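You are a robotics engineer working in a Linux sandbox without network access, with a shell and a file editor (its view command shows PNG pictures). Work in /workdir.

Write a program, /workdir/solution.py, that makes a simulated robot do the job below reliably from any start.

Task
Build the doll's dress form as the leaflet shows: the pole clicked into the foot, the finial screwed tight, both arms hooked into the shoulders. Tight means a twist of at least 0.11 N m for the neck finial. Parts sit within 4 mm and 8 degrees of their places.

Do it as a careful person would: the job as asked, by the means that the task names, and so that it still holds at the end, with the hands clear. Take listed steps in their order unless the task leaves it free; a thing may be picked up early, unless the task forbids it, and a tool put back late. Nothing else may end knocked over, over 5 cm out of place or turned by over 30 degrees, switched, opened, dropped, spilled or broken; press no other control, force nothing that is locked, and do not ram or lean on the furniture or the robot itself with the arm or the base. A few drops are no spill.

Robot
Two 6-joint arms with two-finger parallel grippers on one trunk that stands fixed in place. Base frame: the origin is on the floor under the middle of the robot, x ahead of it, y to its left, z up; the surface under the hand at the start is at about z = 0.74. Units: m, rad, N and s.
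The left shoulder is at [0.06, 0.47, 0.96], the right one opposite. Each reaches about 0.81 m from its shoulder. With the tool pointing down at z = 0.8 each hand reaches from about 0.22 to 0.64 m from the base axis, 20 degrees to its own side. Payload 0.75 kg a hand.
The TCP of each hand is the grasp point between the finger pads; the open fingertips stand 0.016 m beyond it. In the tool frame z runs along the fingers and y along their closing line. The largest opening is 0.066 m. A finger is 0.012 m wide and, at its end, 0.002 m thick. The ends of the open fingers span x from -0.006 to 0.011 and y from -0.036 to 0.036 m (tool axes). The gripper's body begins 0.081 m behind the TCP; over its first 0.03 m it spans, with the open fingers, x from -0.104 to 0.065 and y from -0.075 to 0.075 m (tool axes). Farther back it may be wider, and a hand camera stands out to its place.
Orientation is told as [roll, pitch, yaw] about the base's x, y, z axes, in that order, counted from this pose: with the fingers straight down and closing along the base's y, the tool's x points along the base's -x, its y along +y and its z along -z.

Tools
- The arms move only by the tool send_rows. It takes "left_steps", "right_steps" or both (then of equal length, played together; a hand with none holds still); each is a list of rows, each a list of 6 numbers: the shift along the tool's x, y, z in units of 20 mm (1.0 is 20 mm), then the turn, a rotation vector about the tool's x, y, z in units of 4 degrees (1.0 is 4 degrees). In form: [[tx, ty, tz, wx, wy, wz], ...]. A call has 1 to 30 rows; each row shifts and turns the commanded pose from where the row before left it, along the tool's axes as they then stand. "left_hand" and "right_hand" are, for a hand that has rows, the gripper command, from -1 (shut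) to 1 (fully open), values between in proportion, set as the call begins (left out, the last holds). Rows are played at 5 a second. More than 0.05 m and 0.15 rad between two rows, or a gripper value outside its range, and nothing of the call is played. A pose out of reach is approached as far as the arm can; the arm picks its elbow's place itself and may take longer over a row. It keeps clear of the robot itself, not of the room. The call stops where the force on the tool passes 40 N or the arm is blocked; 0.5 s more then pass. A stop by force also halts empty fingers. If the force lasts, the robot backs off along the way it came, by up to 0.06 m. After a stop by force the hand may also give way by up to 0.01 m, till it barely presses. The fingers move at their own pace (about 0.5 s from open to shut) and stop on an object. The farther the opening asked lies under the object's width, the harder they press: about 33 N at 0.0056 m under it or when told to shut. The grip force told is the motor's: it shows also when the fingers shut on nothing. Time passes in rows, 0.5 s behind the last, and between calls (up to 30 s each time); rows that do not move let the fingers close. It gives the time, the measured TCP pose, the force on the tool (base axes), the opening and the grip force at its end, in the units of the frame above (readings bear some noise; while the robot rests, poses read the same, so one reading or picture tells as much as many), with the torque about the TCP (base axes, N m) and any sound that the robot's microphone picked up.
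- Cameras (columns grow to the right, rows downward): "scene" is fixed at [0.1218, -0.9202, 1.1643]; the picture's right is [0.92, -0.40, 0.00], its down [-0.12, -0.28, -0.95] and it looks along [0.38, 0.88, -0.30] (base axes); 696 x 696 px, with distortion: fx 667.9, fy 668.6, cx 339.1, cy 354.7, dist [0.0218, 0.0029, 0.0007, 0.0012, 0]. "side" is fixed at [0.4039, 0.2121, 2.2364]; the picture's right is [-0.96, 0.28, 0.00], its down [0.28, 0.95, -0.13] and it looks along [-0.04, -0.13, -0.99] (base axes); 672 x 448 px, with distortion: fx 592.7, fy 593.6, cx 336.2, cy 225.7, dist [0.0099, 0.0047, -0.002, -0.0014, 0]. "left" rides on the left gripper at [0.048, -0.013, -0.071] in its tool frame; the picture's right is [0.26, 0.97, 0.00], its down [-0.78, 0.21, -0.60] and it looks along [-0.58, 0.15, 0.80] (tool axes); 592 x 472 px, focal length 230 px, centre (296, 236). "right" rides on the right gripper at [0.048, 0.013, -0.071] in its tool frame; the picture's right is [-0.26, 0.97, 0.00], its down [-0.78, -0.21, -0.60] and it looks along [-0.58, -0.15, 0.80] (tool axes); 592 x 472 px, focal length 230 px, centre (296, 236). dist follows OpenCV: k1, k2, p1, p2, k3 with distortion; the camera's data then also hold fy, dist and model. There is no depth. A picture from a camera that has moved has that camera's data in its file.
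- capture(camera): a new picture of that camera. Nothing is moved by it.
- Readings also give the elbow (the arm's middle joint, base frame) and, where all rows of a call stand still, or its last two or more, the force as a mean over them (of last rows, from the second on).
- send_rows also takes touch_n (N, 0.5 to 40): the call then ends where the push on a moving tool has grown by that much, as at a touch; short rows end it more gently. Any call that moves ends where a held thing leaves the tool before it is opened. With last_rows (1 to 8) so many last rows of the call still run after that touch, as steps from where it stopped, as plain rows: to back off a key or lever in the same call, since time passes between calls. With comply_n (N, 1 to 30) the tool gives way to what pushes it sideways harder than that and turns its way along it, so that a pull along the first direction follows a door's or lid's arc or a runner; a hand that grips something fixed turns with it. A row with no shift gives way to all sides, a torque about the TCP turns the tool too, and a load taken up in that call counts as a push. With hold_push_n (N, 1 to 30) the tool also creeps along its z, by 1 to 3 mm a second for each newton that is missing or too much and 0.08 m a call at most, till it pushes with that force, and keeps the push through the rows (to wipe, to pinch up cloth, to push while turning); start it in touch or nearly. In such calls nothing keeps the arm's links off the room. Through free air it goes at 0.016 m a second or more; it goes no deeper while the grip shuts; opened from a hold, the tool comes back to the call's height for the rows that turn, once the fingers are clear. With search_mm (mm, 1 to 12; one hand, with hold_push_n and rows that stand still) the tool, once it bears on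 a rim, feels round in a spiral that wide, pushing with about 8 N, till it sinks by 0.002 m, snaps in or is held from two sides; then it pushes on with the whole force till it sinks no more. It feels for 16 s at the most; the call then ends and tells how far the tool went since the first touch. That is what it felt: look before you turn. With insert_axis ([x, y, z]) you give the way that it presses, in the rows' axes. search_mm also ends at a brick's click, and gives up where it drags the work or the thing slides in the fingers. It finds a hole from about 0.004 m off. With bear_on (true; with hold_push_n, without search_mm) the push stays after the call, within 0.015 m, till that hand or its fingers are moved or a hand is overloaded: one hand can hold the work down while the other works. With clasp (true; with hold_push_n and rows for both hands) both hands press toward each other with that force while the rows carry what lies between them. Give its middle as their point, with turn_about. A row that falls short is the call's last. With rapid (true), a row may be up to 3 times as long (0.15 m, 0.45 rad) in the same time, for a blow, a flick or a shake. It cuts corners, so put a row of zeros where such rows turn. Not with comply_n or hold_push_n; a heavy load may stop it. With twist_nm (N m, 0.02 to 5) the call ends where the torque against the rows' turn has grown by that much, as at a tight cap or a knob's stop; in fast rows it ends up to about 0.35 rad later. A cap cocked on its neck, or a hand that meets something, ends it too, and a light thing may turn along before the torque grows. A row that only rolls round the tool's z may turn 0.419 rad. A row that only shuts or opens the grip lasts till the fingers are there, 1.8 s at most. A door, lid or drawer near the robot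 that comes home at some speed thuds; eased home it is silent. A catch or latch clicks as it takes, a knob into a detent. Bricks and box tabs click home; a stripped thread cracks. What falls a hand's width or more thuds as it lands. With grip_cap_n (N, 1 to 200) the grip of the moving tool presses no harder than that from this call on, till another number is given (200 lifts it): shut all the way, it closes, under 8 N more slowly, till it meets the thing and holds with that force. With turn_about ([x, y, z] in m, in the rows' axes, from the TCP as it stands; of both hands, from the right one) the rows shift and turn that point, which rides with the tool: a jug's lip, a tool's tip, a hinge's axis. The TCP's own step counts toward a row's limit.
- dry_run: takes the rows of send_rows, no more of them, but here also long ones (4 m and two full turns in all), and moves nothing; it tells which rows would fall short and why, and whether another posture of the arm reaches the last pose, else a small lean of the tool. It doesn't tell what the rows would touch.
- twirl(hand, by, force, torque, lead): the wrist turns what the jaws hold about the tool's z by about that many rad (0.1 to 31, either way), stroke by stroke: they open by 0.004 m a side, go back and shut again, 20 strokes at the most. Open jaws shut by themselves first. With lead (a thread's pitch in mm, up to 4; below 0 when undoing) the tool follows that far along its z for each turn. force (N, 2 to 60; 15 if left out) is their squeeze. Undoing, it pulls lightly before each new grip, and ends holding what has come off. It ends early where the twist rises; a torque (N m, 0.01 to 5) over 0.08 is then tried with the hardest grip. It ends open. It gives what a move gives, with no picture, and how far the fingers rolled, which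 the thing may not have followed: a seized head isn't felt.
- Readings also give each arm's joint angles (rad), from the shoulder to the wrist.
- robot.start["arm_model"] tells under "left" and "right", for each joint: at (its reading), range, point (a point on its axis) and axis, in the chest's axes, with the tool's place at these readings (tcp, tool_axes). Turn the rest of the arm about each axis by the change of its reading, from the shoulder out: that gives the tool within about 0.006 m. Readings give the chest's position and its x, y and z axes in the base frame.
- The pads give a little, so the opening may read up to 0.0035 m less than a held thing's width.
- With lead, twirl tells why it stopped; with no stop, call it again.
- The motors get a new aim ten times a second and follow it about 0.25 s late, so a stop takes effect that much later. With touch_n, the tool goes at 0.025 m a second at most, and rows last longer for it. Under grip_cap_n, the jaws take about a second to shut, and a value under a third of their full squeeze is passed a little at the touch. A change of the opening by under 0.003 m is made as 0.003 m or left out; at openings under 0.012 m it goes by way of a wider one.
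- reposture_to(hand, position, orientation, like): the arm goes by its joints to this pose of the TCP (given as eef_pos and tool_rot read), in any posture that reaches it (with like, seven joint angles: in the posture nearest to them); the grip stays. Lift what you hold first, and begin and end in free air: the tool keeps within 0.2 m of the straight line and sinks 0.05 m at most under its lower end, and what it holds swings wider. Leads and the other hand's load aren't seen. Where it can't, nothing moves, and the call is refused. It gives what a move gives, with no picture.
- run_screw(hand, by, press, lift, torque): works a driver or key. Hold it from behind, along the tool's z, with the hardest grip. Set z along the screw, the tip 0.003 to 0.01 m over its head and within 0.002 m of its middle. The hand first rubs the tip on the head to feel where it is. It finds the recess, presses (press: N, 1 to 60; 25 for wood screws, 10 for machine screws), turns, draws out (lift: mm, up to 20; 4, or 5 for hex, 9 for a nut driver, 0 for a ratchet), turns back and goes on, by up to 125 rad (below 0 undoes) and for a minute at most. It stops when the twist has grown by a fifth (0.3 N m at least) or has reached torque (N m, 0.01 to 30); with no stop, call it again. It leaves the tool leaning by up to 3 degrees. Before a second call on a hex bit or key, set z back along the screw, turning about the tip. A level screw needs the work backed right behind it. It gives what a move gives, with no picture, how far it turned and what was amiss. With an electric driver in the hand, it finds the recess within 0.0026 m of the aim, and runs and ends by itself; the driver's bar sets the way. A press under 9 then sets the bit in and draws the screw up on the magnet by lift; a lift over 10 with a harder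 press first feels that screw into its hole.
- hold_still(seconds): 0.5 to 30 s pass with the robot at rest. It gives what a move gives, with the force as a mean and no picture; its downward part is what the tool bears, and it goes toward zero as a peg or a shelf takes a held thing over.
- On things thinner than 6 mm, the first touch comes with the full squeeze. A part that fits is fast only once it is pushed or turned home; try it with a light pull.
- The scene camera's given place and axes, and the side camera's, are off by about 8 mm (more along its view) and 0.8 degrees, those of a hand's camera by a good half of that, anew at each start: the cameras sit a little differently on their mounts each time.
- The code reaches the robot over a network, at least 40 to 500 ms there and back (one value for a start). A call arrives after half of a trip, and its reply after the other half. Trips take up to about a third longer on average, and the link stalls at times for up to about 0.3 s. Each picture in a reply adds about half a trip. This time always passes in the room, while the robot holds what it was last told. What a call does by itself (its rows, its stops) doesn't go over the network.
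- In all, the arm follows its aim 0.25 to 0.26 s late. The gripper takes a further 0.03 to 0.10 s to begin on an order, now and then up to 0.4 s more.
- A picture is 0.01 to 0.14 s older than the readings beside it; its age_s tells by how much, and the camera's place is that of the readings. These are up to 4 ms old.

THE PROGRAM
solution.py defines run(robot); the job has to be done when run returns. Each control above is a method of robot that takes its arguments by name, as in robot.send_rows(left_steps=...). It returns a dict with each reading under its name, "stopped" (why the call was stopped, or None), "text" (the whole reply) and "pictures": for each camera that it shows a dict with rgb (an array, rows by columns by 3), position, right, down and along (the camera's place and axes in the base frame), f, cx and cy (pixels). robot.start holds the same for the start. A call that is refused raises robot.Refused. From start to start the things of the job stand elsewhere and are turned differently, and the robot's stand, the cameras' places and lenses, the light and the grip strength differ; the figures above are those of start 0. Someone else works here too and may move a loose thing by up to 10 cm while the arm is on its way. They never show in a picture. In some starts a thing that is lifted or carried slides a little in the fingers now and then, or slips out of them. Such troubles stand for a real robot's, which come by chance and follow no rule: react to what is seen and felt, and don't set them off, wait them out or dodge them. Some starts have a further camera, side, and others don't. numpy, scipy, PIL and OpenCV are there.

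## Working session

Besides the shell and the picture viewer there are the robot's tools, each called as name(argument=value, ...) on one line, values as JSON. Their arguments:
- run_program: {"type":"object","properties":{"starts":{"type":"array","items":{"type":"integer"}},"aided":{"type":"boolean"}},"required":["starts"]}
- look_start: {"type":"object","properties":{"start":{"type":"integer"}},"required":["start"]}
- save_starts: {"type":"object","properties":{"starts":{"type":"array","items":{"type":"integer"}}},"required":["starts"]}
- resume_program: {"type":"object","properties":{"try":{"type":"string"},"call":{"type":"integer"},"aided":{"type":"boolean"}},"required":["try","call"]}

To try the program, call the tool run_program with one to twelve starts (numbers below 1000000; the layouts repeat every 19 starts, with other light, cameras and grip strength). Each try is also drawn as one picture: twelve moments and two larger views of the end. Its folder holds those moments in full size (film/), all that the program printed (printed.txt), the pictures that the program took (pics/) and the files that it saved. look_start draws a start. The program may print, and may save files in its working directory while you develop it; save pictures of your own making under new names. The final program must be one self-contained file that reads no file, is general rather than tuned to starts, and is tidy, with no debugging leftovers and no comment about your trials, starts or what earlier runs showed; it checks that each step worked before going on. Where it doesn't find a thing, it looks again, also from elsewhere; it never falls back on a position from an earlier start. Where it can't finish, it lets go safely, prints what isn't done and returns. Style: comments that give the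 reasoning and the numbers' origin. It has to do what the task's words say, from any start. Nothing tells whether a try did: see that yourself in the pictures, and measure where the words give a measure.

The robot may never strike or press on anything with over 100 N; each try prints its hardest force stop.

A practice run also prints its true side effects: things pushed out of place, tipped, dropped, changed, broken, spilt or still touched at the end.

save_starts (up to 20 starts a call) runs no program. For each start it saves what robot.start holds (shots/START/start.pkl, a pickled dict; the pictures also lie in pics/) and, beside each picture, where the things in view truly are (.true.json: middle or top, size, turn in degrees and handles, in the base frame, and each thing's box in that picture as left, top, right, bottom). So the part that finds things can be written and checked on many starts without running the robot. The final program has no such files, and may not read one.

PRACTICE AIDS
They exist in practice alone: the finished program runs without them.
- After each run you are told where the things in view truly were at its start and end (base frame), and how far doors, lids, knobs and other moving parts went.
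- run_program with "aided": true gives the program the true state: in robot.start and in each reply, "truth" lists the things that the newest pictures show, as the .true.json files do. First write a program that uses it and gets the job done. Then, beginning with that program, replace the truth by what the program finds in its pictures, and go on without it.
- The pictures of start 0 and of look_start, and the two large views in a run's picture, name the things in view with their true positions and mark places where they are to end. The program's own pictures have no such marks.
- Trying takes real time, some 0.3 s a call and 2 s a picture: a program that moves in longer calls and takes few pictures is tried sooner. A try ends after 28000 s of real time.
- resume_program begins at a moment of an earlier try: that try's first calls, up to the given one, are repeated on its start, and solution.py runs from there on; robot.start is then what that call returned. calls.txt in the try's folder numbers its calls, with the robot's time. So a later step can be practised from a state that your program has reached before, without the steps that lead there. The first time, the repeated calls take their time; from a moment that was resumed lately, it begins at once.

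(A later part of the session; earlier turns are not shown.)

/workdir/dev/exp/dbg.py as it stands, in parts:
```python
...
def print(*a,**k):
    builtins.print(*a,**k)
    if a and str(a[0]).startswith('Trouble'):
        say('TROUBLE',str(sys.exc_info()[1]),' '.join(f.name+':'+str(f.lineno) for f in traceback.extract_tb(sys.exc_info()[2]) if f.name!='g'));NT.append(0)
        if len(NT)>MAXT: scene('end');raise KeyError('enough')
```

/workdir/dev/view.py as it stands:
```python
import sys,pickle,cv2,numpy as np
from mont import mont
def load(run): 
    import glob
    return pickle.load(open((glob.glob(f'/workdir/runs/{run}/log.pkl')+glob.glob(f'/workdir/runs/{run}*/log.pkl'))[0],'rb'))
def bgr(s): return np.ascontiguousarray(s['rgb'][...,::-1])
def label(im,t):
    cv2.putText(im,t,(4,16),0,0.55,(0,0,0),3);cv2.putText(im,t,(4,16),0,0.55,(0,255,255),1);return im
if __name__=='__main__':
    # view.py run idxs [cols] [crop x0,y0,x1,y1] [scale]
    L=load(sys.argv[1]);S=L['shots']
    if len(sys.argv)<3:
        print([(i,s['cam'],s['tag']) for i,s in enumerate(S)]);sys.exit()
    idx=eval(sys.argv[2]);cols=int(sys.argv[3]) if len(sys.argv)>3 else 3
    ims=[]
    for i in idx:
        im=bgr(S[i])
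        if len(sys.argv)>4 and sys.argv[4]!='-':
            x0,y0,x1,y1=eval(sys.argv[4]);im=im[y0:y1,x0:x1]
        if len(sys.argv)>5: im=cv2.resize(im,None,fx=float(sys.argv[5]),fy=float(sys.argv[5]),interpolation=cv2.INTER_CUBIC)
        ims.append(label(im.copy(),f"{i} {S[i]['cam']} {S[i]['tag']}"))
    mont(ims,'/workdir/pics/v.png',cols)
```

```bash
cd /workdir/dev; cat src/f_vision.py src/g_move.py
```

```text
# ---------------------------------------------------------------------------
# Seeing things

# Each material's shades as log(R/G), log(G/B) and log(G), less the mat's, which takes out the light and
# the camera's cast. They are cluster means of measured pixels, from shadow to sheen.
COLOURS = {"mat": [(0, 0, 0)],
           "tray": [(.6, .32, -.3), (.56, .21, .04), (.52, .15, .26), (.45, .11, .4), (.28, .1, .3)],
           "pink": [(.92, .07, -.87), (.79, -.09, -.29), (.72, -.12, 0), (.58, -.14, .2)],
           "brown": [(.82, .44, -.95), (.76, .29, -.68), (.69, .12, -.43), (.58, -.02, -.2)],
           "iron": [(.36, -.17, -.55)],
           "white": [(.38, -.13, .3), (.28, -.21, .6)],
           "other": [(.6, .9, 0), (.35, -.05, -1.6)]}
SHADES = np.concatenate(list(COLOURS.values())).astype(np.float32)
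COLOUR_OF_SHADE = np.repeat(np.eye(len(COLOURS), dtype=np.float32), [len(c) for c in COLOURS.values()], 0)


def log_colour(rgb):
    r, g, b = np.moveaxis(np.log(rgb + 4), -1, 0)
    return np.stack([r - g, g - b, g], -1)


def sample(image, uv):
    """The image at these pixel positions. OpenCV wants them as a table with rows of limited length."""
    count = uv[..., 0].size
    table = np.resize(uv.astype(np.float32), (count // 512 + 1, 512, 2))
    values = cv2.remap(image, table, None, cv2.INTER_LINEAR, borderMode=cv2.BORDER_REPLICATE)
    return values.reshape(-1, *image.shape[2:])[:count].reshape(uv.shape[:-1] + image.shape[2:])


class View:
    """A hand camera's picture with its true pose, and where both hands were."""

    def __init__(self, picture, camera, owner, arms):
        self.camera, self.f, self.centre = camera, picture["f"], np.array([picture["cx"], picture["cy"]])
        self.rgb = cv2.GaussianBlur(picture["rgb"].astype(np.float32), (0, 0), 0.7)
        mat = mat_mask(picture["rgb"]) > 0
        if mat.mean() > 0.1 or owner.mat_colour is None:
            owner.mat_colour = np.median(log_colour(self.rgb[mat][::20]), 0) if mat.any() else np.zeros(3)
        self.mat_colour = owner.mat_colour
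        self.tools = {arm: arm.tool for arm in arms}
        self.tools[owner] = camera @ inv(owner.mount)
        self.solids = np.concatenate([carried(self.tools[arm], hand_shape(round(arm.gap / MM)).solids[
            :6 if arm is owner else None]) for arm in arms])
        fingers = np.zeros(mat.shape, np.uint8)
        for T in finger_poses(owner.gap):
            uv = self.project(apply(self.tools[owner] @ T, FINGER))
            for i in range(len(uv) - 1):
                cv2.fillConvexPoly(fingers, cv2.convexHull(uv[i:i + 2].reshape(-1, 2).astype(np.int32)), 1)
        fingers[[0, -1]] = fingers[:, [0, -1]] = 1
        self.margin = cv2.distanceTransform(1 - fingers, cv2.DIST_L2, 3)     # pixels to a finger or the border

    def project(self, points):
        c = apply(inv(self.camera), points)
        return self.centre + self.f * c[..., :2] / np.maximum(c[..., 2:], 2 * MM)

    def votes(self, points):
        """For each point, how likely (0 to 1) its pixel is of each of the COLOURS; all 0 where it doesn't show."""
        away = (log_colour(self.rgb[::2, ::2]) - self.mat_colour)[:, :, None] - SHADES
        odds = (1 + ((away / (0.045, 0.065, 0.35)) ** 2).sum(-1) / 4) ** -3 @ COLOUR_OF_SHADE
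        odds *= (self.margin[::2, ::2, None] > 3) / (odds.sum(-1, keepdims=True) + 2e-3)
        u, v = np.clip(np.rint(self.project(points) / 2), 0, np.array(odds.shape[1::-1]) - 1).astype(int).T
        return odds.astype(np.float32)[v, u]

    def contrast(self, uv, normal, reach):
        """Edge strength across each point's edge, at half-pixel steps from -reach to reach."""
        across = np.arange(-reach - 0.5, reach + 0.6, 0.5)[:, None] * normal[:, None]
        strips = [sample(self.rgb, (uv + k * normal @ [[0, 1], [-1, 0]])[:, None] + across) for k in (-1.5, 0, 1.5)]
        mean = sum(strips) / 3
        step = np.linalg.norm(mean[:, 2:] - mean[:, :-2], axis=-1)
        slant = np.linalg.norm(strips[2] - strips[0], axis=-1)[:, 1:-1] / 3
        return step, np.maximum(step - slant, 0) / (0.02 * mean[:, 1:-1].mean(-1) + 2)


def edge_points(shape, T, view, solids, pivot):
    """The shape's visible edge points in a view, their normals, and how each moves along its normal with T."""
    eye = apply(inv(T), view.camera[:3, 3])
    points, along = shape.outline(eye, 3 / view.f)
    uv = view.project(apply(T, points))
    margin = sample(view.margin, uv)
    keep = (uv > 3).all(1) & (uv < np.array(view.rgb.shape[1::-1]) - 4).all(1) & ((margin > 3) | (margin == 0))
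    keep[keep] = ~hidden(np.r_[view.solids, solids], view.camera[:3, 3], apply(T, points[keep]))
    points, along, uv = points[keep], along[keep], uv[keep]
    R = (inv(view.camera) @ T)[:3, :3]
    plane = np.cross(points - eye, along)                # through the eye and the edge
    plane /= np.linalg.norm((plane @ R.T)[:, :2], axis=1, keepdims=True) + 1e-12
    gain = view.f / ((points - eye) @ R[2])
    return uv, (plane @ R.T)[:, :2], np.c_[plane, np.cross(points - pivot, plane)] * gain[:, None]


NO_SOLIDS = np.zeros((0, 18, 4))


def fit(shape, T, views, spread, pivot=np.zeros(3), held_by=None, solids=NO_SOLIDS):
    """The pose near T that lays the shape's edges on the pictures', and the share of them that is borne out.

    `spread` is how far T may be off: shifts along and turns about the shape's own axes at `pivot`.
    With `held_by`, T is in that hand's tool frame. `solids` may stand in the way.
    """
    spread, start, total = np.array(spread, float), T, np.zeros(6)
    random = np.random.default_rng(0)
    for stage in ("wide", "wide", 2, 1.5, 1.5):
        found = [(view, *edge_points(shape, view.tools[held_by] @ T if held_by else T, view, solids, pivot))
                 for view in views]
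        found = [f for f in found if len(f[1])]
        if sum(len(f[1]) for f in found) < 15:
            return start, 0.0
        J = np.concatenate([f[3] for f in found]) * spread           # pixels per standard deviation
        rows, z = np.arange(len(J)), total / spread
        width = 1 if T is start else 0.3
        reach = stage if stage != "wide" else int(np.clip(3 * width * np.linalg.norm(J, axis=1).mean(), 3, 40))
        step, strength = map(np.concatenate, zip(*(view.contrast(uv, n, reach) for view, uv, n, _ in found)))
        strength = (strength ** 2 / (strength ** 2 + 4)).astype(np.float32)
        if stage == "wide":
            # Try many poses at once and close in on the best, so that no single wrong edge can catch the fit.
            blank = (strength * (step >= cv2.dilate(step, np.ones((1, 5)))) < 0.3).astype(np.uint8)
            to_edge = cv2.distanceTransform(blank.reshape(1, -1), cv2.DIST_L1, 3).reshape(step.shape) / 2
            mean, cov = np.zeros(6), np.eye(6) * (1.3 * width) ** 2
            for soft in np.geomspace(max(reach / 8, 1), 0.8, 5):
                tries = mean + np.r_[np.zeros((1, 6)), random.standard_normal((500, 6))] @ np.linalg.cholesky(cov).T
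                at = np.clip(np.rint(2 * (tries @ J.T + reach)), 0, 4 * reach).astype(int)
                score = (1 / (1 + (to_edge / soft) ** 2))[rows, at].mean(1) - 0.004 * ((z + tries) ** 2).sum(1)
                best = tries[np.argsort(-score)[:25]]
                mean, cov = (best[0] + best.mean(0)) / 2, 1.3 * np.cov(best.T) + 1e-6 * np.eye(6)
            change = best[0]
        else:
            at = np.arange(-reach, reach + 0.1, 0.5)
            peak = (step[:, 1:-1] >= step[:, 2:]) & (step[:, 1:-1] > step[:, :-2])
            k = (peak * step[:, 1:-1] * np.exp(-(at[1:-1] / reach) ** 2)).argmax(1) + 1
            a, b, c = step[rows, k - 1], step[rows, k], step[rows, k + 1]
            miss = at[k] + 0.25 * (a - c) / np.minimum(a - 2 * b + c, -1e-6) * peak[rows, k - 1]
            sure, change = strength[rows, k] * peak[rows, k - 1], np.zeros(6)
            for _ in range(4):
                w = sure / (1 + ((miss - J @ change) / 0.7) ** 2)
                change = np.linalg.solve((J.T * w) @ J + 2 * np.eye(6), (J.T * w) @ miss - 2 * z)
        total += change * spread
        T = nudged(start, total, pivot)
    return T, float(np.mean((sure > 0.25) & (np.abs(miss - J @ change) < 1)))


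def squared(part, T, views):
    """T turned about the part's axis till the square hole in its top lies as the pictures show it."""
    angle = np.arange(48) * np.pi / 24
    # A circle of 6.2 mm runs outside the hole's sides and inside its dark corners.
    ring = apply(T, np.c_[6.2 * MM * np.cos(angle), 6.2 * MM * np.sin(angle), 0 * angle + part.height])
    wave = 0
    for view in views:
        uv, sight = view.project(ring), view.camera[:3, 3] - ring[0]
        if sample(view.margin, uv).min() > 2:
            weight = max(0, sight @ T[:3, 2]) ** 2 / norm(sight) ** 4
            wave += weight * np.log(sample(view.rgb, uv).sum(1) + 12) @ np.exp(4j * angle)
    return T @ pose(R=rot(np.angle(wave) / 4 * Z))


# ---------------------------------------------------------------------------
# Moving the hands

OPEN = 0.066


def line(arm, start, goal, pace):
    """Joint angles along a straight way, or None if it leaves the arm's reach."""
    step = offset(start, goal)
    n = int(max(norm(step[:3]) / pace, norm(step[3:]) / (4 * pace))) + 1
    path = [arm.ik(moved(start, k * step[:3], k * step[3:])) for k in np.arange(1, n + 1) / n]
    return None if any(q is None for q in path) else path


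def arc(arm, start, goal, pace):
    """Joint angles straight from one posture to another, easing off and in."""
    a, b = arm.ik(start), arm.ik(goal)
    n = int(1.3 * max(norm(goal[:3, 3] - start[:3, 3]) / pace, np.abs(b - a).max() / (4 * pace))) + 1
    t = np.arange(1, n + 1) / n
    return list(a + np.outer(t - np.sin(2 * np.pi * t) / (4 * np.pi), b - a))


def backed(T, distance):
    return moved(T, -distance * T[:3, 2])


class Body:
    """Both arms, moved in terms of where their tools truly are."""

    def __init__(self, robot):
        self.robot = robot
        self.left, self.right = self.arms = [Arm(name, robot.start) for name in ("left", "right")]
        self.calibration = Calibration(self.arms)
        self.reply, self.sounds = robot.start, ""
        for arm in self.arms:
            self.regain(arm)

    def other(self, arm):
        return self.left if arm is self.right else self.right

    def hear(self, reply):
        self.reply = reply
        self.sounds += str(reply.get("heard", ""))
        for arm in self.arms:
            arm.read(reply)

    def picture(self, arm):
        return self.robot.capture(camera=arm.name)["pictures"][arm.name]

    def look(self, arm):
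        """A new view, placed by the arm's own readings: their error then cancels for what that arm does."""
        return View(self.picture(arm), arm.tool @ arm.mount, arm, self.arms)

    def send(self, arm, commands, gap=None, **options):
        """Lead the commanded pose through `commands`. False if the robot stopped on the way."""
        if gap is not None:
            options[arm.name + "_hand"] = float(np.clip(2 * gap / OPEN - 1, -1, 1))
        commands = collections.deque(commands)
        while commands:
            rows, T = [], arm.command
            while commands and len(rows) < 30:
                step = offset(T, commands[0])
                roll = np.abs(np.r_[step[:3], np.cross(step[3:], T[:3, 2])]).max() < 1e-8
                n = int(max(norm(step[:3]) / 0.048, norm(step[3:]) / (0.41 if roll else 0.145))) + 1    # a row's limits
                row = np.r_[step[:3] @ T[:3, :3] / 0.02, step[3:] @ T[:3, :3] / (4 * DEG)] / n
                rows.append(row.round(6).tolist())
                T = commands.popleft() if n == 1 else moved(T, step[:3] / n, step[3:] / n)
            reply = self.robot.send_rows(**{arm.name + "_steps": rows}, **options)
            self.hear(reply)
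            arm.command = T
            for hand in self.arms:
                if reply["stopped"] or hand.name + " hand out of reach" in reply["text"] or hand is arm and arm.astray:
                    self.regain(hand)
            for hand in self.arms:
                if hand.held and hand.gap < 0.3 * hand.held.width:
                    raise Lost("the %s slipped out of the fingers" % hand.release().name)
            if reply["stopped"]:
                return False
        return True

    def regain(self, arm):
        """Name the commanded pose anew. Rows count from it, and it is unknown at the start and after a stop."""
        T = arm.lead(arm.q)
        M = T[:3, :3] @ DOWN
        angles = [np.arctan2(M[2, 1], M[2, 2]), -np.arcsin(M[2, 0]), np.arctan2(M[1, 0], M[0, 0])]
        try:
            self.hear(self.robot.reposture_to(hand=arm.name, position=T[:3, 3].tolist(),
                                              orientation=[float(a) for a in angles],
                                              like=np.insert(arm.q, 2, 0).tolist()))
            arm.command, arm.astray = T, False
        except self.robot.Refused:                       # too close to the trunk; the next move tries again
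            arm.command, arm.astray = arm.told(arm.q), True

    def follow(self, arm, path, free=True, **options):
        """Take the joints along `path`, each one's command leading by its friction."""
        commands, way, mark = [], np.zeros(6), arm.q + arm.bias
        for q in path:
            going = np.abs(q - mark) > 1e-3
            way, mark = np.where(going, np.sign(q - mark), way), np.where(going, q, mark)
            commands.append(arm.lead(q - arm.bias, way))
        # Shoulder and elbow would creep on under their lead, so most of it is taken off once they are there.
        rest = arm.lead(path[-1] - arm.bias, way * (1, 0.3, 0.3, 1, 1, 1))
        done = self.send(arm, commands + [commands[-1]] * 2 + [rest], **options)
        if free and not done:
            raise Stuck("the %s hand was stopped on its way" % arm.name)
        if free:
            arm.droop = np.clip(0.9 * arm.droop + 0.3 * (path[-1] - arm.bias - arm.q) * np.abs(way), -0.01, 0.01)
        return done

    def press(self, arm, force, point):
        """Change the command so that a point of the tool, which bears on something, pushes with this force."""
        torque = arm.jacobian(arm.q, point)[:3].T @ (force + arm.force)
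        return self.send(arm, [arm.told(arm.aim + 0.7 * torque / arm.STIFFNESS)] * 2)

    def glide(self, arm, goal, pace=0.02, **options):
        path = line(arm, arm.tool, goal, pace)
        if path is None:
            raise Stuck("a pose is out of reach")
        return self.follow(arm, path, **options)

    def trim(self, arm, goal, point=np.zeros(3), across=0.8 * MM, up=2.5 * MM, turn=1 * DEG, tries=5):
        """Bring a point of the tool to its place at `goal` within these tolerances."""
        for left in range(tries, -1, -1):
            miss = offset(arm.tool @ pose(point), goal @ pose(point))
            if norm(miss[:2]) < across and abs(miss[2]) < up and norm(miss[3:]) < turn:
                return True
            if left:
                # The shoulder sticks most and does little but lift, so it stays out while the height will do.
                used = [0, 2, 3, 4, 5] if abs(miss[2]) < up else list(range(6))
                weight = 1 / np.r_[across, across, 2 * up, [turn] * 3]
                q = arm.q + arm.bias
                q[used] += np.linalg.lstsq(arm.jacobian(q, point)[:, used] * weight[:, None], miss * weight)[0]
                self.follow(arm, [q])
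        return False

    def grip(self, arm, gap, force=200):
        self.send(arm, [arm.command] * (2 if force == 200 else 5), gap, grip_cap_n=force)

    def roll(self, arm, angle, step=0.4, **options):
        """Turn the last joint alone, which keeps the tool's axis exactly where it is."""
        turns = np.linspace(0, angle, 2 + int(abs(angle) / step))[1:]
        return self.send(arm, [arm.command @ pose(R=rot(a * Z)) for a in turns], **options)
```

```bash
cd /workdir/dev; cat src/h_room.py src/i_search.py; cat t23.py; cat res.py
```

```text
# ---------------------------------------------------------------------------
# The bench: what lies where, and ways through it

FOREARM = 0.045           # half the thickness of forearm and wrist


class Bench(Body):
    def __init__(self, robot):
        super().__init__(robot)
        self.parts = kit()
        self.foot, self.pole, *self.blocks, self.finial = self.parts[:-2]
        self.shoulder, self.doll_arms = self.blocks[-2], self.parts[-2:]
        self.built = {self.foot: np.eye(4)}              # the form so far, in the foot's frame
        self.furnishing = None

    def home(self, arm):
        return hand_pose((0.33, -0.3 * arm.side, 0.98), 25 * DEG * arm.side, 15 * DEG)

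    def place_of(self, part):
        if part in self.built:
            return None if self.foot.pose is None else self.foot.pose @ self.built[part]
        return next((arm.tool @ part.pose for arm in self.arms if arm.held is part), part.pose)

    def things(self, but=()):
        return [(part, T) for part in self.parts if part not in but and (T := self.place_of(part)) is not None]

    def solids(self, but=()):
        return np.concatenate([NO_SOLIDS] + [carried(T, part.shape.solids) for part, T in self.things(but)])

    def obstacles(self, but=()):
        """Points on all that the hands must keep off."""
        fixed = self.furnishing.points if self.furnishing else np.zeros((0, 3))
        return np.concatenate([apply(T, part.shape.points) for part, T in self.things(but)] + [fixed])

    def arm_points(self, arm, T):
        elbow, wrist = arm.frames(arm.ik(T))[1][2:4]
        forearm = np.linspace(elbow, wrist, 10)[:, None] + FOREARM * np.r_[np.eye(3), -np.eye(3)]
        return np.r_[apply(T, hand_shape(round(arm.gap / MM)).points), forearm.reshape(-1, 3)]

    def clearance(self, arm, poses, points, gap, load=None, tips=True, floor=True):
        """The least room that an arm, with a `load` (shape, pose in the tool), has at these poses.

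        The fingers are known and placed best, so their room counts threefold.
        """
        shape = hand_shape(round(gap / MM), tips)
        if load:
            shape = Shape(parts=[(shape, np.eye(4)), load])
        room, wall = 0.1, self.furnishing.wall if self.furnishing else np.inf
        for T in poses:
            if arm.ik(T) is None:
                return -1.0
            own, near = apply(T, shape.points), apply(inv(T), points)
            near = near[((near > shape.points.min(0) - abs(room)) & (near < shape.points.max(0) + abs(room))).all(1)]
            elbow, wrist = arm.frames(arm.ik(T))[1][2:4]
            share = np.clip((points - elbow) @ (wrist - elbow) / arm.lengths[1] ** 2, 0, 1)
            room = min(room, own[:, 2].min() - TRAY * floor, wall - max(own[:, 1].max(), wrist[1] + FOREARM),
                       np.maximum(own[:, 0] - 0.18, own[:, 2] - 0.84).min(),         # the robot's own stand
                       np.linalg.norm(points - elbow - np.outer(share, wrist - elbow), axis=1).min(initial=1) - FOREARM,
                       distance(shape.solids[6:], near).min(initial=1),
                       3 * distance(shape.solids[:6], near).min(initial=1))
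        return room

    def travel(self, arm, goal, gap=None, may_ask=True):
        """Go to a pose through free air, by way of poses above and behind its ends if need be.

        With `may_ask`, the other hand is sent out of the way where it hinders.
        """
        if arm.ik(goal) is None:
            raise Stuck("a pose is out of reach")
        other, start = self.other(arm), arm.tool
        load = arm.held and (arm.held.shape, arm.held.pose)
        if may_ask and self.clearance(arm, [goal], self.arm_points(other, other.tool), OPEN, load, floor=False) < 0.02:
            self.park(other)
        points = np.r_[self.obstacles([arm.held]), self.arm_points(other, other.tool)]

        def room(poses):
            return self.clearance(arm, poses, points, max(arm.gap, gap or 0), load)

        def ways_out(T):
            return [[]] + [[via] for via in (moved(T, 0.06 * Z), backed(T, 0.07), backed(moved(T, 0.07 * Z), 0.08),
                                             moved(T, 0.08 * level(arm.outward(T[:3, 3]) + np.pi)))
                           if arm.ease(via) > 0 and room([via]) > 0.015]

        need, best = min(0.02, 0.8 * room([start]), 0.8 * room([goal])), (-np.inf, None)
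        routes = [[start] + a + middle + b + [goal] for middle in ([], [self.home(arm)])
                  for a in ways_out(start) for b in ways_out(goal)]
        for route in sorted(routes, key=len):
            legs = list(zip(route, route[1:]))
            least = room([arm.fk(q) for leg in legs for q in arc(arm, *leg, 0.025)])
            best = max(best, (least, legs), key=lambda b: b[0])
            if least >= need:
                break
        if best[0] < 0.5 * need and may_ask:
            self.park(other)
            return self.travel(arm, goal, gap, False)
        if best[0] < min(need, 0.003):
            raise Stuck("no free way for the %s hand" % arm.name)
        return self.follow(arm, [q for leg in best[1] for q in arc(arm, *leg, 0.04)], gap=gap)

    def park(self, arm):
        if apart(arm.tool, self.home(arm)) > 0.02:
            self.travel(arm, self.home(arm), may_ask=False)

    def aimed(self, arm, target, azimuth, elevation, reach):
        """The pose from which the camera sees `target` clear above the fingertips."""
        T = hand_pose((0, 0, 0), azimuth, 75 * DEG - elevation)
        sight = level(azimuth) * np.cos(elevation) - Z * np.sin(elevation)
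        return moved(T, target - reach * sight - (T @ arm.mount)[:3, 3])

    def watch(self, arm, target, elevation, azimuth=None, reach=0.16, busy=(), anew=False):
        """Bring this hand's camera to bear on a point, out of the way of the other hand at the poses `busy`.

        With `anew` it looks from another side than it does now.
        """
        if arm.held:
            raise Stuck("the %s hand is not free" % arm.name)
        other = self.other(arm)
        points = np.concatenate([self.obstacles()] + [self.arm_points(other, T) for T in [other.tool, *busy]])
        azimuth = arm.outward(target) if azimuth is None else azimuth
        options = sorted(itertools.product((0, -20, 20, -40, 40, -60, 60), (0, 15, -15, 30), (0, 2, 4, 7, 11)),
                         key=lambda o: abs(o[0]) / 10 + abs(o[1]) / 5 + o[2])
        for turn, rise, further in options:
            T = self.aimed(arm, target, azimuth + turn * DEG, elevation + rise * DEG, reach + further * 0.01)
            if anew and T[:3, 1] @ arm.tool[:3, 1] > np.cos(35 * DEG):
                continue
            if arm.ease(T) > 0.1 and self.clearance(arm, [T], points, OPEN) > 0.025:
                if apart(arm.tool, T) > 0.015 or arm.gap < 0.06:
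                    self.travel(arm, T, OPEN, may_ask=False)
                return
        raise Stuck("no place to look from")


# ---------------------------------------------------------------------------
# Keeping track of the parts

# Poses (x, y, z, azimuth, tilt) from which the left hand, and mirrored the right, sees its half of the bench.
# They also bend the wrist in different ways, which the calibration needs.
SURVEY = [(.44, .22, .98, 10, 0), (.42, .38, .95, 20, -20), (.3, .45, .92, 10, 25), (.24, .3, .99, 0, -5),
          (.33, .16, .9, -70, 20), (.4, .16, .9, -40, -15)]


class Watcher(Bench):
    def survey(self):
        """Look the whole bench over with both hands, and find all that is not built in yet."""
        shots = []
        if not self.furnishing:
            shots = [(arm, self.robot.start["pictures"][arm.name], self.robot.start) for arm in self.arms]
            for arm, picture, _ in shots:
                self.calibration.locate(arm, picture)
        for arm in self.arms:
            for x, y, z, azimuth, tilt in SURVEY:
                T = hand_pose((x, -y * arm.side, z), -azimuth * DEG * arm.side, tilt * DEG)
                if self.clearance(arm, [T], self.obstacles(), OPEN) > 0.03:
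                    self.travel(arm, T, OPEN)
                    shots.append((arm, self.picture(arm), self.reply))
                    self.calibration.locate(arm, shots[-1][1])
            self.park(arm)
        now, views = self.reply, []
        for arm, picture, then in shots:                 # once more, now that the calibration has settled
            self.hear(then)
            views.append(View(picture, self.calibration.locate(arm, picture), arm, self.arms))
        self.hear(now)
        if min(map(self.calibration.count, self.arms)) < 5:
            raise Stuck("the mat's ruling is not to be seen")
        self.furnishing = self.furnishing or Furnishing(views)
        self.spot([part for part in self.parts if part not in self.built or self.pole not in self.built], views)

    def spot(self, parts, views):
        find(parts, views, self.furnishing, self.solids(parts))

    def search(self, part):
        """Find a loose part again: around its last place, and failing that all over the bench."""
        if part.pose is not None:
            place, views = apply(part.pose, part.middle) * (1, 1, 0) + TRAY * Z, []
            arm = min(self.arms, key=lambda arm: norm(place - arm.shoulder))
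            self.park(self.other(arm))
            for turn, elevation in ((-35, 60), (0, 80), (35, 60)):
                with contextlib.suppress(Stuck):
                    self.watch(arm, place, elevation * DEG, arm.outward(place) + turn * DEG, 0.26)
                    views.append(self.look(arm))
            part.pose = None
            if len(views) > 1:
                self.spot([part], views)
        if part.pose is None:
            self.survey()
        if part.pose is None:
            raise Stuck("the %s is nowhere to be seen" % part.name)

    def refit(self, part, views):
        """Better the pose of a part that lies on the bench."""
        for shift in 3 * MM, 7 * MM:
            T, support = fit_resting(part, part.pose, views, shift, 4 * DEG, self.solids([part]))
            if support > 0.5:
                part.pose = T
                return
        raise Lost("the %s has moved" % part.name)

    def refit_form(self, views, shift=1.5 * MM, turned=False, datum=None):
        """Better the pose of the form, by all of it or by one part. It may have `turned` by any angle."""
        parts, fits = [datum] if datum else list(self.built), []
        shape = Shape(parts=[(part.shape, self.built[part]) for part in parts])
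        turn, angles = 2 * DEG if datum else STILL, [[0], [0]]
        if turned and any(part.period == 180 for part in parts):     # only the oval blocks show that
            turn, angles = 5 * DEG, [(0, -12, 12), range(-84, 96, 12)]
        for wide, tries in zip((shift, 3 * shift), angles):
            fits += [fit(shape, moved(self.foot.pose, turn=a * DEG * Z), views, [wide, wide, MM, STILL, STILL, turn],
                         solids=self.solids(parts)) for a in tries]
            T, support = max(fits, key=lambda f: f[1])
            if support > 0.5:
                break
        if support < 0.35:
            raise Lost("the form has moved")
        self.foot.pose = T

    def seated(self, part, seat, views):
        """Whether the views show the part at this place of the form, within the task's 4 mm and 8 degrees."""
        T = self.foot.pose @ seat
        # Its lower edge is left out, since the top of the block below would pass for it.
        seen, support = fit(part.shape.above(1 * MM), T, views, [1.5 * MM] * 3 + [1.5 * DEG] * 2 + [3 * DEG],
                            part.middle, solids=self.solids([part]))
        miss = offset(T @ pose(part.middle), seen @ pose(part.middle))
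        return support > 0.32 and norm(miss[:3]) < 4 * MM and norm(miss[3:]) < 8 * DEG
# replay compare() for the pole with other ways of setting the far views right
import sys,glob,pickle,types
exec(open('/workdir/dev/lib.py').read())
np.set_printoptions(precision=1,suppress=True,linewidth=200)
K={p.name:p for p in kit()};pole,foot=K['pole'],K['foot']
class A: mat_colour=None
def view(s,arms):
    for n,a in arms.items(): a.tool,a.gap=s['tool'][n],s['gap'][n]
    arms[s['cam']].mount=s['mount']
    return View(s,s['tool'][s['cam']]@s['mount'],arms[s['cam']],list(arms.values()))
def held(T,views,arm,slack):
    closing=np.abs(T[1,:3])**2;spread=slack*np.r_[2-closing,1.5+2*closing]*np.repeat([MM,DEG],3)
    return fit(pole.shape,T,views,spread,pole.grip_point,arm)
def run(L,i,mode):
    F=L['fits'];f0,f1,f2=F[i:i+3];arms={'left':A(),'right':A()};arm=arms[f1['held']]
    V=[view(L['shots'][k],arms) for k,_ in f1['views']];own,far=V[0],V[1:]
    tool=own.tools[arm];P=f1['T0'];tool=L['shots'][f1['views'][-1][0]]['tool'][f1['held']]
    for rep in range(2 if mode>=2 else 1):
        place=tool@P
        for group in ([far] if mode==0 else [[v] for v in far]):
            seen,s0=fit(pole.shape,place,group,[(2,.7)[rep]*MM]*3+[STILL]*3)
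            for v in group: v.camera=moved(v.camera,(place-seen)[:3,3])
        if not rep or mode==4: P,s1=held(P,V,arm,.7)
    sol=carried(tool@P,pole.shape.solids)
    T,s2=fit(foot.shape,f2['T0'],V,[1.5*MM,1.5*MM,MM]+[STILL]*3,solids=sol)
    if mode>=3: T,s2=fit(foot.shape.above(15*MM),T,V,[1*MM,1*MM,MM]+[STILL]*3,solids=sol)
    return (T[:3,3]-(tool@P)[:3,3])*1e3,T[:3,3]*1e3,s1,s2
for r in sys.argv[1:]:
  for d in sorted(glob.glob(f'/workdir/runs/{r}*')):
    L=pickle.load(open(d+'/log.pkl','rb'));F=L['fits'];print(d)
    for i,f in enumerate(F[:-2]):
        if f['shape']=='pole' and f['held'] is None and F[i+1]['held'] and len(F[i+1]['views'])==3 and F[i+2]['shape']=='form':
            out=[run(L,i,m) for m in (0,1,2,3)]
            print(f['n'],' | '.join('%s %.2f %.2f'%((o[0]-out[0][0]*(k>0))[:2] if len(sys.argv)>2 else o[1][:2],o[2],o[3]) for k,o in enumerate(out)))
# res.py RUN ckname : build a resume program and print the call number
import sys,re,subprocess
run,ck=sys.argv[1:3]
open('exp/r1.py','w').write(f"def run(robot): dev(robot,({run!r},{ck!r}))\n")
subprocess.run(['python3','build.py','r1'])
print([l for l in open(f'/workdir/runs/{run}/dbg.txt') if 'CK '+ck in l])
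```

```bash
cd /workdir/dev; cat miss.py; python3 miss.py 049; cat build.py; ls exp; cat exp/full.py 2>/dev/null | head -120
```

```text
import sys,glob,re,collections
for d in sorted(glob.glob('/workdir/runs/%s*'%sys.argv[1])):
    cur=None;c=collections.OrderedDict()
    for l in open(d+'/dbg.txt'):
        m=re.search(r'== (.*)',l)
        if m: cur=m.group(1)
        if '] trim' in l: c[cur]=c.get(cur,0)+1
    print(d.split('/')[-1],{k:v for k,v in c.items() if v>1})
049_start110 {}
049_start111 {}
049_start112 {}
049_start113 {}
049_start114 {'stand_pole pole': 13, 'cap finial': 2}
049_start115 {}
049_start116 {}
049_start117 {'hook second arm': 2}
049_start118 {'cap finial': 2}
049_start125 {'cap finial': 3}
049_start127 {'thread sleeve': 4, 'thread hip': 2, 'thread neck': 3}
import glob,sys
src=''.join(open(f).read() for f in sorted(glob.glob('/workdir/dev/src/*.py')))
open('/workdir/dev/lib.py','w').write(src)
if len(sys.argv)>1:
    src+=open('/workdir/dev/exp/dbg.py').read()+open(f'/workdir/dev/exp/{sys.argv[1]}.py').read()
open('/workdir/solution.py','w').write(src)
compile(src,'solution.py','exec')
dbg.py
e1.py
e2.py
e3.py
e4.py
e5.py
e6.py
e7.py
e8.py
full.py
full1.py
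p1.py
p2.py
r1.py
tq3.py
tq4.py
tq5.py
tq6.py
tq7.py
def run(robot): dev(robot)
```

```bash
cd /workdir/dev; cat exp/dbg.py; sed -n '/== stand_pole/,/== click/p' /workdir/runs/049_start114/dbg.txt | cut -c1-220 | head -120
```

```text
# ---- dev only
import pickle,os,sys,time,traceback,copy
np.set_printoptions(precision=1,suppress=True,linewidth=200)
class Tap:
    def __init__(s,robot): s.r=robot;s.start=robot.start;s.Refused=robot.Refused;s.n=0;s.calls=[];s.truth=robot.start.get('truth');s.t=0;s.tag='';s.pic=None;s.moves=[];s.shots=[];s.fits=[]
    def __getattr__(s,k):
        if k.startswith('_'): raise AttributeError(k)
        def f(**a):
            s.n+=1;r=getattr(s.r,k)(**a)
            if r.get('truth'): s.truth=r['truth']
            if k=='capture': s.pic=r['pictures'][a['camera']]
            s.t=r.get('time_s',s.t)
            if r.get('stopped'): say('STOPPED',r['stopped'])
            for l in r.get('text','').split('\n'):
                if not l.startswith(('left_','right_','chest','time_s','left joints','right joints','stop','the commanded')) and l.strip() and k not in('capture','dry_run'): say(l[:300])
            s.calls.append((k,a,{x:y if x!='pictures' else {c:{u:v for u,v in p.items() if u!='rgb'} for c,p in y.items()} for x,y in r.items() if x!='truth'}));return r
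        return f
TAP=None
_follow,_look,_fit=Body.follow,Body.look,fit
def follow(s,arm,path,**k):
    q0=arm.q.copy();d,f=arm.droop.copy(),0;ok=_follow(s,arm,path,**k)
    TAP.moves.append(dict(n=TAP.n,arm=arm.name,q0=q0,q=arm.q.copy(),goal=path[-1]-arm.bias,droop=d,friction=f,force=arm.force,k=k,rows=len(path),gap=arm.gap,tag=TAP.tag,e=offset(arm.fk(path[-1]),arm.tool)));return ok
def look(s,arm,*a,**k):
    n=len(s.calibration.sights);v=_look(s,arm,*a,**k);v.i=len(TAP.shots)
    TAP.shots.append(dict(TAP.pic,cam=arm.name,tag=TAP.tag,T=v.camera,grid=len(s.calibration.sights)>n,q={a.name:a.q.copy() for a in s.arms},tool={a.name:a.tool for a in s.arms},gap={a.name:a.gap for a in s.arms},mount=arm.mount,truth=TAP.truth,n=TAP.n));return v
def fit(shape,T,views,spread,pivot=np.zeros(3),held_by=None,solids=NO_SOLIDS,**k):
    out=_fit(shape,T,views,spread,pivot,held_by,solids,**k)
    if not QUIET and sys._getframe(2).f_code.co_name!='find': TAP.fits.append(dict(n=TAP.n,tag=TAP.tag,support=out[1],step=offset(T,out[0]),T=out[0],T0=T,spread=spread,pivot=pivot,held=held_by and held_by.name,shape=getattr(shape,'name','form'),views=[(getattr(v,'i',-1),edge_points(shape,v.tools[held_by]@out[0] if held_by else out[0],v,solids,pivot)[0].astype(np.float32)) for v in views]))
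    return out
QUIET=False
Body.follow,Body.look=follow,look
def scene(tag='',cam='scene'):
    TAP.capture(camera=cam);TAP.shots.append(dict(TAP.pic,cam=cam,tag=tag,truth=TAP.truth,n=TAP.n))
def save(s):
    pickle.dump(dict(moves=TAP.moves,shots=TAP.shots,fits=TAP.fits,start=TAP.start,calls=TAP.calls,x=s.calibration.x,arms={a.name:dict(bias=a.bias,mount=a.mount) for a in s.arms}),open('log.pkl','wb'))
class _P(pickle.Pickler):
    def persistent_id(s,o):
        if isinstance(o,type) and o.__name__ in('Arm','Part','Shape','Calibration','View','Furnishing'): return o.__name__
        if o is TAP: return 'TAP'
    def reducer_override(s,o):
        if type(o).__name__ in('Arm','Part','Shape','Calibration','View','Furnishing'):
            import copyreg
            return copyreg._reconstructor,(type(o),object,None),o.__dict__
        return NotImplemented
class _U(pickle.Unpickler):
    def persistent_load(s,k): return TAP if k=='TAP' else globals()[k]
def keep(s,name,**extra):
    d=dict(s.__dict__);d.pop('survey',0);d['look_on']=None;d['reply']={k:v for k,v in s.reply.items() if k not in('pictures','truth')}
    with open(f'ck_{name}.pkl','wb') as f: _P(f).dump((d,extra,{k:v for k,v in TAP.start.items() if k!='pictures'},TAP.n,TAP.truth))
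    say('CK',name)
def begin(robot,cls,path=None):
    global TAP
    TAP=Tap(robot)
    if path is None: b=cls(TAP);extra={}
    else:
        import glob
        d,extra,TAP.start,TAP.n,TAP.truth=_U(open(glob.glob('/workdir/runs/%s*/ck_%s.pkl'%path if '_' not in path[0] else '/workdir/runs/%s/ck_%s.pkl'%path)[0],'rb')).load()
        b=cls.__new__(cls);b.__dict__.update(d)
        for p,new in zip(b.parts,kit()): new.pose,new.seat,new.source=p.pose,getattr(p,'seat',None),getattr(p,'source',None);p.__dict__.update(new.__dict__)
    b.__dict__.update(extra.pop('_set',{}))
    for p in b.parts: p.shape.name=p.name
    return b,extra
NAMES={'foot':'dress form foot','pole':'square pole','sleeve':'pole sleeve','hip':'hip block','lower disc':'waist disc','upper disc':'waist disc','waist':'waist block','chest':'chest block','shoulder':'shoulder block','neck':'neck block','finial':'neck finial','first arm':'padded arm','second arm':'padded arm'}
def things(truth=None):
    truth=truth or TAP.truth;d={}
    for x in (truth['things'] if isinstance(truth,dict) else truth): d.setdefault(x['name'],[]).append(x)
    return d
def tr(name): return ' '.join('%s y%.0f t%.0f'%(x['centre'],x['yaw'],x['tilt']) for x in things().get(NAMES[name],[]))
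def from_truth(b,only=None):
    D=things()
    for p in b.parts:
        if only and p not in only: continue
        x=D[NAMES[p.name]][-1 if p.name in('upper disc','second arm') else 0];c=np.array(x['centre'])
        if p.name=='pole': p.pose=pose(c-[.129,0,0],rot([0,np.pi/2,0]))
        elif 'arm' in p.name: p.pose=pose(c+[-.0575,-.0125,-.001],rot([0,88*DEG,0])@rot(np.pi/2*Z))
        else: p.pose=pose(c-[0,0,x['size'][2]/2],rot(x['yaw']*DEG*Z))
def err(arm,T): return np.round(offset(T,arm.tool)*1e3,1)
def show(T): return '%s r%s'%((T[:3,3]*1e3).round(1),(rotvec(T)/DEG).round(1))

def say(*a):
    t=' '.join(map(str,a));open('dbg.txt','a').write('[%d %.0f] %s\n'%(TAP.n,TAP.t,t))
def spy(cls,name,after=None,before=None):
    f=getattr(cls,name)
    @functools.wraps(f)
    def g(s,*a,**k):
        if before: before(s,*a,**k)
        r=f(s,*a,**k)
        if after: after(s,r,*a,**k)
        return r
    setattr(cls,name,g)
def rel(b,arm):
    p=arm.held;T=inv(b.place(p.seat))@arm.tool@p.pose
    return '%s r%s'%((apply(T,p.end)-p.end)*1e3,rotvec(T)/DEG)
def instrument():
    def tag(n):
        def f(s,p): TAP.tag=p.name;say('==',n,p.name)
        return f
    def done(n):
        def f(s,r,p):
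            s.doubted=None;keep(s,n+'_'+p.name.split()[0]);say('done',TAP.truth and tr(p.name),'| foot',TAP.truth and tr('foot'),show(s.foot.pose))
        return f
    for n in('stand_pole','click_pole','thread','cap','tighten','hook'): spy(Job,n,done(n),tag(n))
    spy(Job,'prepare',lambda s,r,p,w:say('plan',r.arm.name,'w %.2f'%r.worth,'tilt %.0f'%(np.arccos(-r.grasp[2,2])/DEG),'az %.0f %.0f'%(heading((p.pose@r.grasp)[:3,2])/DEG,heading((r.way.entry@r.grasp)[:3,2])/DEG),'drop %.0f'%((r.way.end-s.place(r.way.seat))[2,3]*1e3)))
    spy(Job,'pull_clear',None,lambda s,p:say('pull',p.name,show(p.pose),TAP.truth and tr(p.name)))
    spy(Job,'put',None,lambda s,a,T:say('put',a.held.name,show(T)))
    spy(Job,'pick',lambda s,r,p,a:say('picked gap %.1f'%(a.arm.gap*1e3),'from %.0f'%(a.gap*1e3)))
    spy(Job,'compare',lambda s,r,a,*x:say('compare',rel(s,a),'sup',np.round([f['support']*100 for f in TAP.fits[-6:]]),'F',a.force))
    spy(Job,'trim',lambda s,r,a,*x,**k:a.held and say('trim',r,rel(s,a)))
    spy(Job,'leave',None,lambda s,a,*x:say('leave',rel(s,a),'F',a.force))
    spy(Job,'seated',lambda s,r,p,*x:say('seated',p.name,r,'%.2f'%TAP.fits[-1]['support'],TAP.fits[-1]['step']*1e3))
    spy(Job,'press',lambda s,r,a,f,p:say('press',f[2],a.force,s.sounds))
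    spy(Job,'roll',lambda s,r,a,x,*y,**k:(x>0 or a.gap>.05) and say('roll %.2f'%x,r,'q6 %.2f'%s.left.q[5],'tq',s.reply['left_torque'][2],'gap',s.left.gap))
    spy(Job,'turn_form',lambda s,r,*a:say('turned',show(s.foot.pose),TAP.truth and tr('shoulder'),TAP.truth and tr('foot')))
    spy(Job,'search',lambda s,r,p:say('search',p.name,show(p.pose),TAP.truth and tr(p.name)))
    spy(Job,'survey',lambda s,r:say('survey missing',[p.name for p in s.parts if p.pose is None],len(s.calibration.sights)))
NT=[];MAXT=4
def dev(robot,path=None,fix=None):
    instrument();b,_=begin(robot,Job,path)
    try:
        if path: b.survey=lambda:b.__dict__.pop('survey')
        if fix: fix(b)
        b.build();b.free_hands()
    except BaseException as e: say(traceback.format_exc(-3));print(repr(e))
    print('left:',len(b.steps_left()),[p.name for _,p in b.steps_left()[:1]]);save(b)

import builtins
def print(*a,**k):
    builtins.print(*a,**k)
    if a and str(a[0]).startswith('Trouble'):
        say('TROUBLE',str(sys.exc_info()[1]),' '.join(f.name+':'+str(f.lineno) for f in traceback.extract_tb(sys.exc_info()[2]) if f.name!='g'));NT.append(0)
        if len(NT)>MAXT: scene('end');raise KeyError('enough')
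[28 51] == stand_pole pole
[28 51] plan right w 0.18 tilt 80 az 179 90 drop 0
[36 85] picked gap 9.4 from 30
[46 110] compare [-1.   1.8 25.7] r[ 0.1 -0.3  0.1] sup [94. 88. 94. 83. 88. 61.] F [-0.4 -1.2 -1.2]
[48 114] trim True [-0.2  0.3 23.1] r[-0.2  0.1 -0.1]
[56 129] compare [ 0.4 -2.8 29.4] r[-0.1 -0.8  0.4] sup [91. 88. 83. 65. 75. 57.] F [ 1.4  0.9 -3.4]
[59 134] trim True [ 0.1 -0.4 23.1] r[ 0.  -0.2 -0. ]
[67 150] compare [ 3.8  1.2 24.9] r[-0.2 -1.7 -0.1] sup [94. 94. 71. 60. 87. 59.] F [ 3.6  4.3 -5.1]
[69 154] trim True [-0.4  1.3 23.1] r[ 0.2 -0.1 -0.1]
[77 169] compare [ 0.5  0.8 26.2] r[ 0.6 -1.3  0.2] sup [94. 86.  0. 68. 86. 54.] F [ 4.4  4.6 -4.2]
[80 174] trim True [ 0.2 -0.9 22.2] r[0.2 0.  0.2]
[88 189] compare [ 1.8  2.4 29. ] r[ 0.8 -1.4 -0.5] sup [100. 100.  94.  66.  77.  55.] F [ 1.2  1.8 -3.2]
[91 195] trim True [ 1.5 -0.3 23.8] r[ 0.1 -0.2  0.1]
[99 210] compare [ 2.3 -1.5 25.6] r[-0.7 -1.2 -0.1] sup [94. 97. 86. 66. 83. 54.] F [ 3.3  2.1 -4.5]
[102 215] trim True [-1.7  0.5 23.6] r[-0.2  0.1 -0.2]
[110 230] compare [ 2.7  1.7 25.7] r[ 0.3 -1.3  0.7] sup [79. 88. 90. 70. 65. 58.] F [ 1.2  1.7 -4.8]
[117 242] trim True [-0.1 -0.3 23.9] r[-0.3 -0.  -0.1]
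[119 246] TROUBLE the pole does not go in build:1803 stand_pole:1529 enter:1512
[119 246] put pole [274.4 -89.1 761.9] r[-127.3   -0.1 -127.2]
[136 286] search foot [431.1  61.2 740.7] r[0.  0.  0.2] None
[143 301] search pole [272.5 -88.5 761.1] r[-126.2    2.8 -125.5] None
[143 301] == stand_pole pole
[143 301] plan right w 0.18 tilt 80 az 166 90 drop 0
[154 324] picked gap 9.4 from 30
[164 349] compare [ 2.1 -2.5 27.8] r[-0.2 -1.3  0.5] sup [91. 91. 71. 81. 49. 58.] F [ 1.4  2.8 -1.2]
[166 353] trim True [-0.1 -0.5 24. ] r[-0.1 -0.1  0. ]
[174 368] compare [ 0.7  3.3 28.2] r[ 0.1 -1.  -0.2] sup [88. 65. 65. 89. 47. 54.] F [ 2.9  2.7 -3.7]
[179 377] trim True [ 0.1  0.3 23.4] r[ 0.2 -0.1 -0.1]
[187 392] compare [ 2.6  0.5 27. ] r[ 0.2 -0.8 -0.5] sup [84. 94. 97. 78. 84. 61.] F [ 0.2 -1.5 -2. ]
[190 397] trim True [-0.4  0.9 23.1] r[-0.  -0.3 -0.3]
[198 412] compare [-0.3 -0.3 29. ] r[-0.1 -0.7  0.3] sup [87. 94. 65. 85. 91. 56.] F [ 2.3  1.7 -4.8]
[202 419] trim True [ 0.1 -1.9 22.8] r[ 0.1 -0.1  0.2]
[210 434] compare [ 4.7 -1.7 27.9] r[-0.3 -1.6 -0.1] sup [97. 97. 87. 69. 87. 60.] F [ 3.   4.6 -5.4]
[212 437] trim True [ 0.8 -0.  23.2] r[-0.2  0.1  0. ]
[220 452] compare [ 2.3  2.8 27.6] r[ 0.2 -1.3  0. ] sup [94. 90. 91. 80. 85. 55.] F [ 1.4  0.8 -3.4]
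[223 458] trim True [-1.5 -0.6 23.5] r[-0.1 -0.1  0.1]
[227 464] CK stand_pole_pole
[227 464] done None | foot None [430.3  57.7 739.1] r[ 0.   0.  90.2]
[227 464] == click_pole pole
```

```bash
cd /workdir/dev; ls /workdir/runs | tail -30; ls /workdir/shots | head -30; python3 -c "
import json,glob
f=glob.glob('/workdir/shots/*/pics/*.true.json')[0];d=json.load(open(f));print(json.dumps(d)[:1500])"; cat fv.py
```

```text
044_start54
044_start56
044_start61
044_start62
044_start63
044_start65
045_start100
045_start101
045_start102
045_start103
045_start104
045_start105
045_start106
045_start107
045_start108
045_start109
046_start106
047_start106
048_start106
049_start110
049_start111
049_start112
049_start113
049_start114
049_start115
049_start116
049_start117
049_start118
049_start125
049_start127
0
1
10
11
12
13
14
15
16
17
18
2
3
4
5
6
7
8
9
{"time_s": 0.0, "things": [{"name": "dress form foot", "centre": [0.43, 0.01, 0.754], "size": [0.124, 0.124, 0.028], "yaw": -90.0, "tilt": 0, "foot_top_z": [0.74, 0.768], "box": [305, 164, 360, 219]}, {"name": "pole sleeve", "centre": [0.494, -0.347, 0.77], "size": [0.029, 0.029, 0.05], "yaw": -105.0, "tilt": 0, "foot_top_z": [0.745, 0.795], "box": [489, 203, 508, 220]}, {"name": "hip block", "centre": [0.298, 0.216, 0.768], "size": [0.092, 0.058, 0.046], "yaw": -89.0, "tilt": 0, "foot_top_z": [0.745, 0.791], "box": [202, 203, 244, 232]}, {"name": "waist disc", "centre": [0.299, 0.328, 0.749], "size": [0.073, 0.046, 0.009], "yaw": 89.0, "tilt": 0, "foot_top_z": [0.745, 0.754], "box": [160, 190, 193, 214]}, {"name": "waist block", "centre": [0.398, 0.217, 0.759], "size": [0.072, 0.045, 0.028], "yaw": -89.0, "tilt": 0, "foot_top_z": [0.745, 0.773], "box": [229, 163, 255, 187]}, {"name": "waist disc", "centre": [0.401, 0.377, 0.749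], "size": [0.073, 0.046, 0.009], "yaw": 136.0, "tilt": 0, "foot_top_z": [0.745, 0.754], "box": [157, 153, 167, 164]}, {"name": "chest block", "centre": [0.498, 0.219, 0.763], "size": [0.092, 0.058, 0.036], "yaw": -89.0, "tilt": 0, "foot_top_z": [0.745, 0.781], "box": [231, 116, 272, 145]}, {"name": "shoulder block", "centre": [0.496, 0.354, 0.755], "size": [0.093, 0.059, 0.02], "yaw": -89.0, "tilt": 0, "foot_top_z": [0.745, 0.765], "box": [178, 102, 217, 130]}, {"name": "neck block", "centre": [0.514, -0.423, 0.752], "size": [0.038, 0.038, 0.024], "ya
# fv.py RUN [fit idxs] cols size : overlay logged fits
from view import *
np.set_printoptions(precision=1,suppress=True,linewidth=200)
L=load(sys.argv[1]);F=L['fits'];S=L['shots']
if len(sys.argv)<3:
    for i,f in enumerate(F): print(i,f['n'],f['tag'],f['shape'],'%.2f'%f['support'],f['step']*1e3,[(a,len(b)) for a,b in f['views']])
    sys.exit()
size=int(sys.argv[4]) if len(sys.argv)>4 else 400;ims=[]
for i in eval(sys.argv[2]):
    for k,a in F[i]['views']:
        if k<0: continue
        r=a if len(a) else np.array([[0,0],[592,472.]]);c=(r.min(0)+r.max(0))/2;z=size/max(np.ptp(r,axis=0).max()*1.25,60)
        im=cv2.warpAffine((255*(bgr(S[k])/255.)**.8).astype(np.uint8),np.c_[np.eye(2)*z,size/2-z*c].astype(float),(size,size),flags=cv2.INTER_CUBIC)
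        for p in (a-c)*z+size/2: cv2.circle(im,(int(p[0]*8),int(p[1]*8)),6,(255,255,0),-1,16,3)
        ims.append(label(im,'f%d s%d %s %s %.2f'%(i,k,S[k]['cam'][0],F[i]['shape'],F[i]['support'])))
mont(ims,'/workdir/pics/v.png',int(sys.argv[3]) if len(sys.argv)>3 else 4)
```

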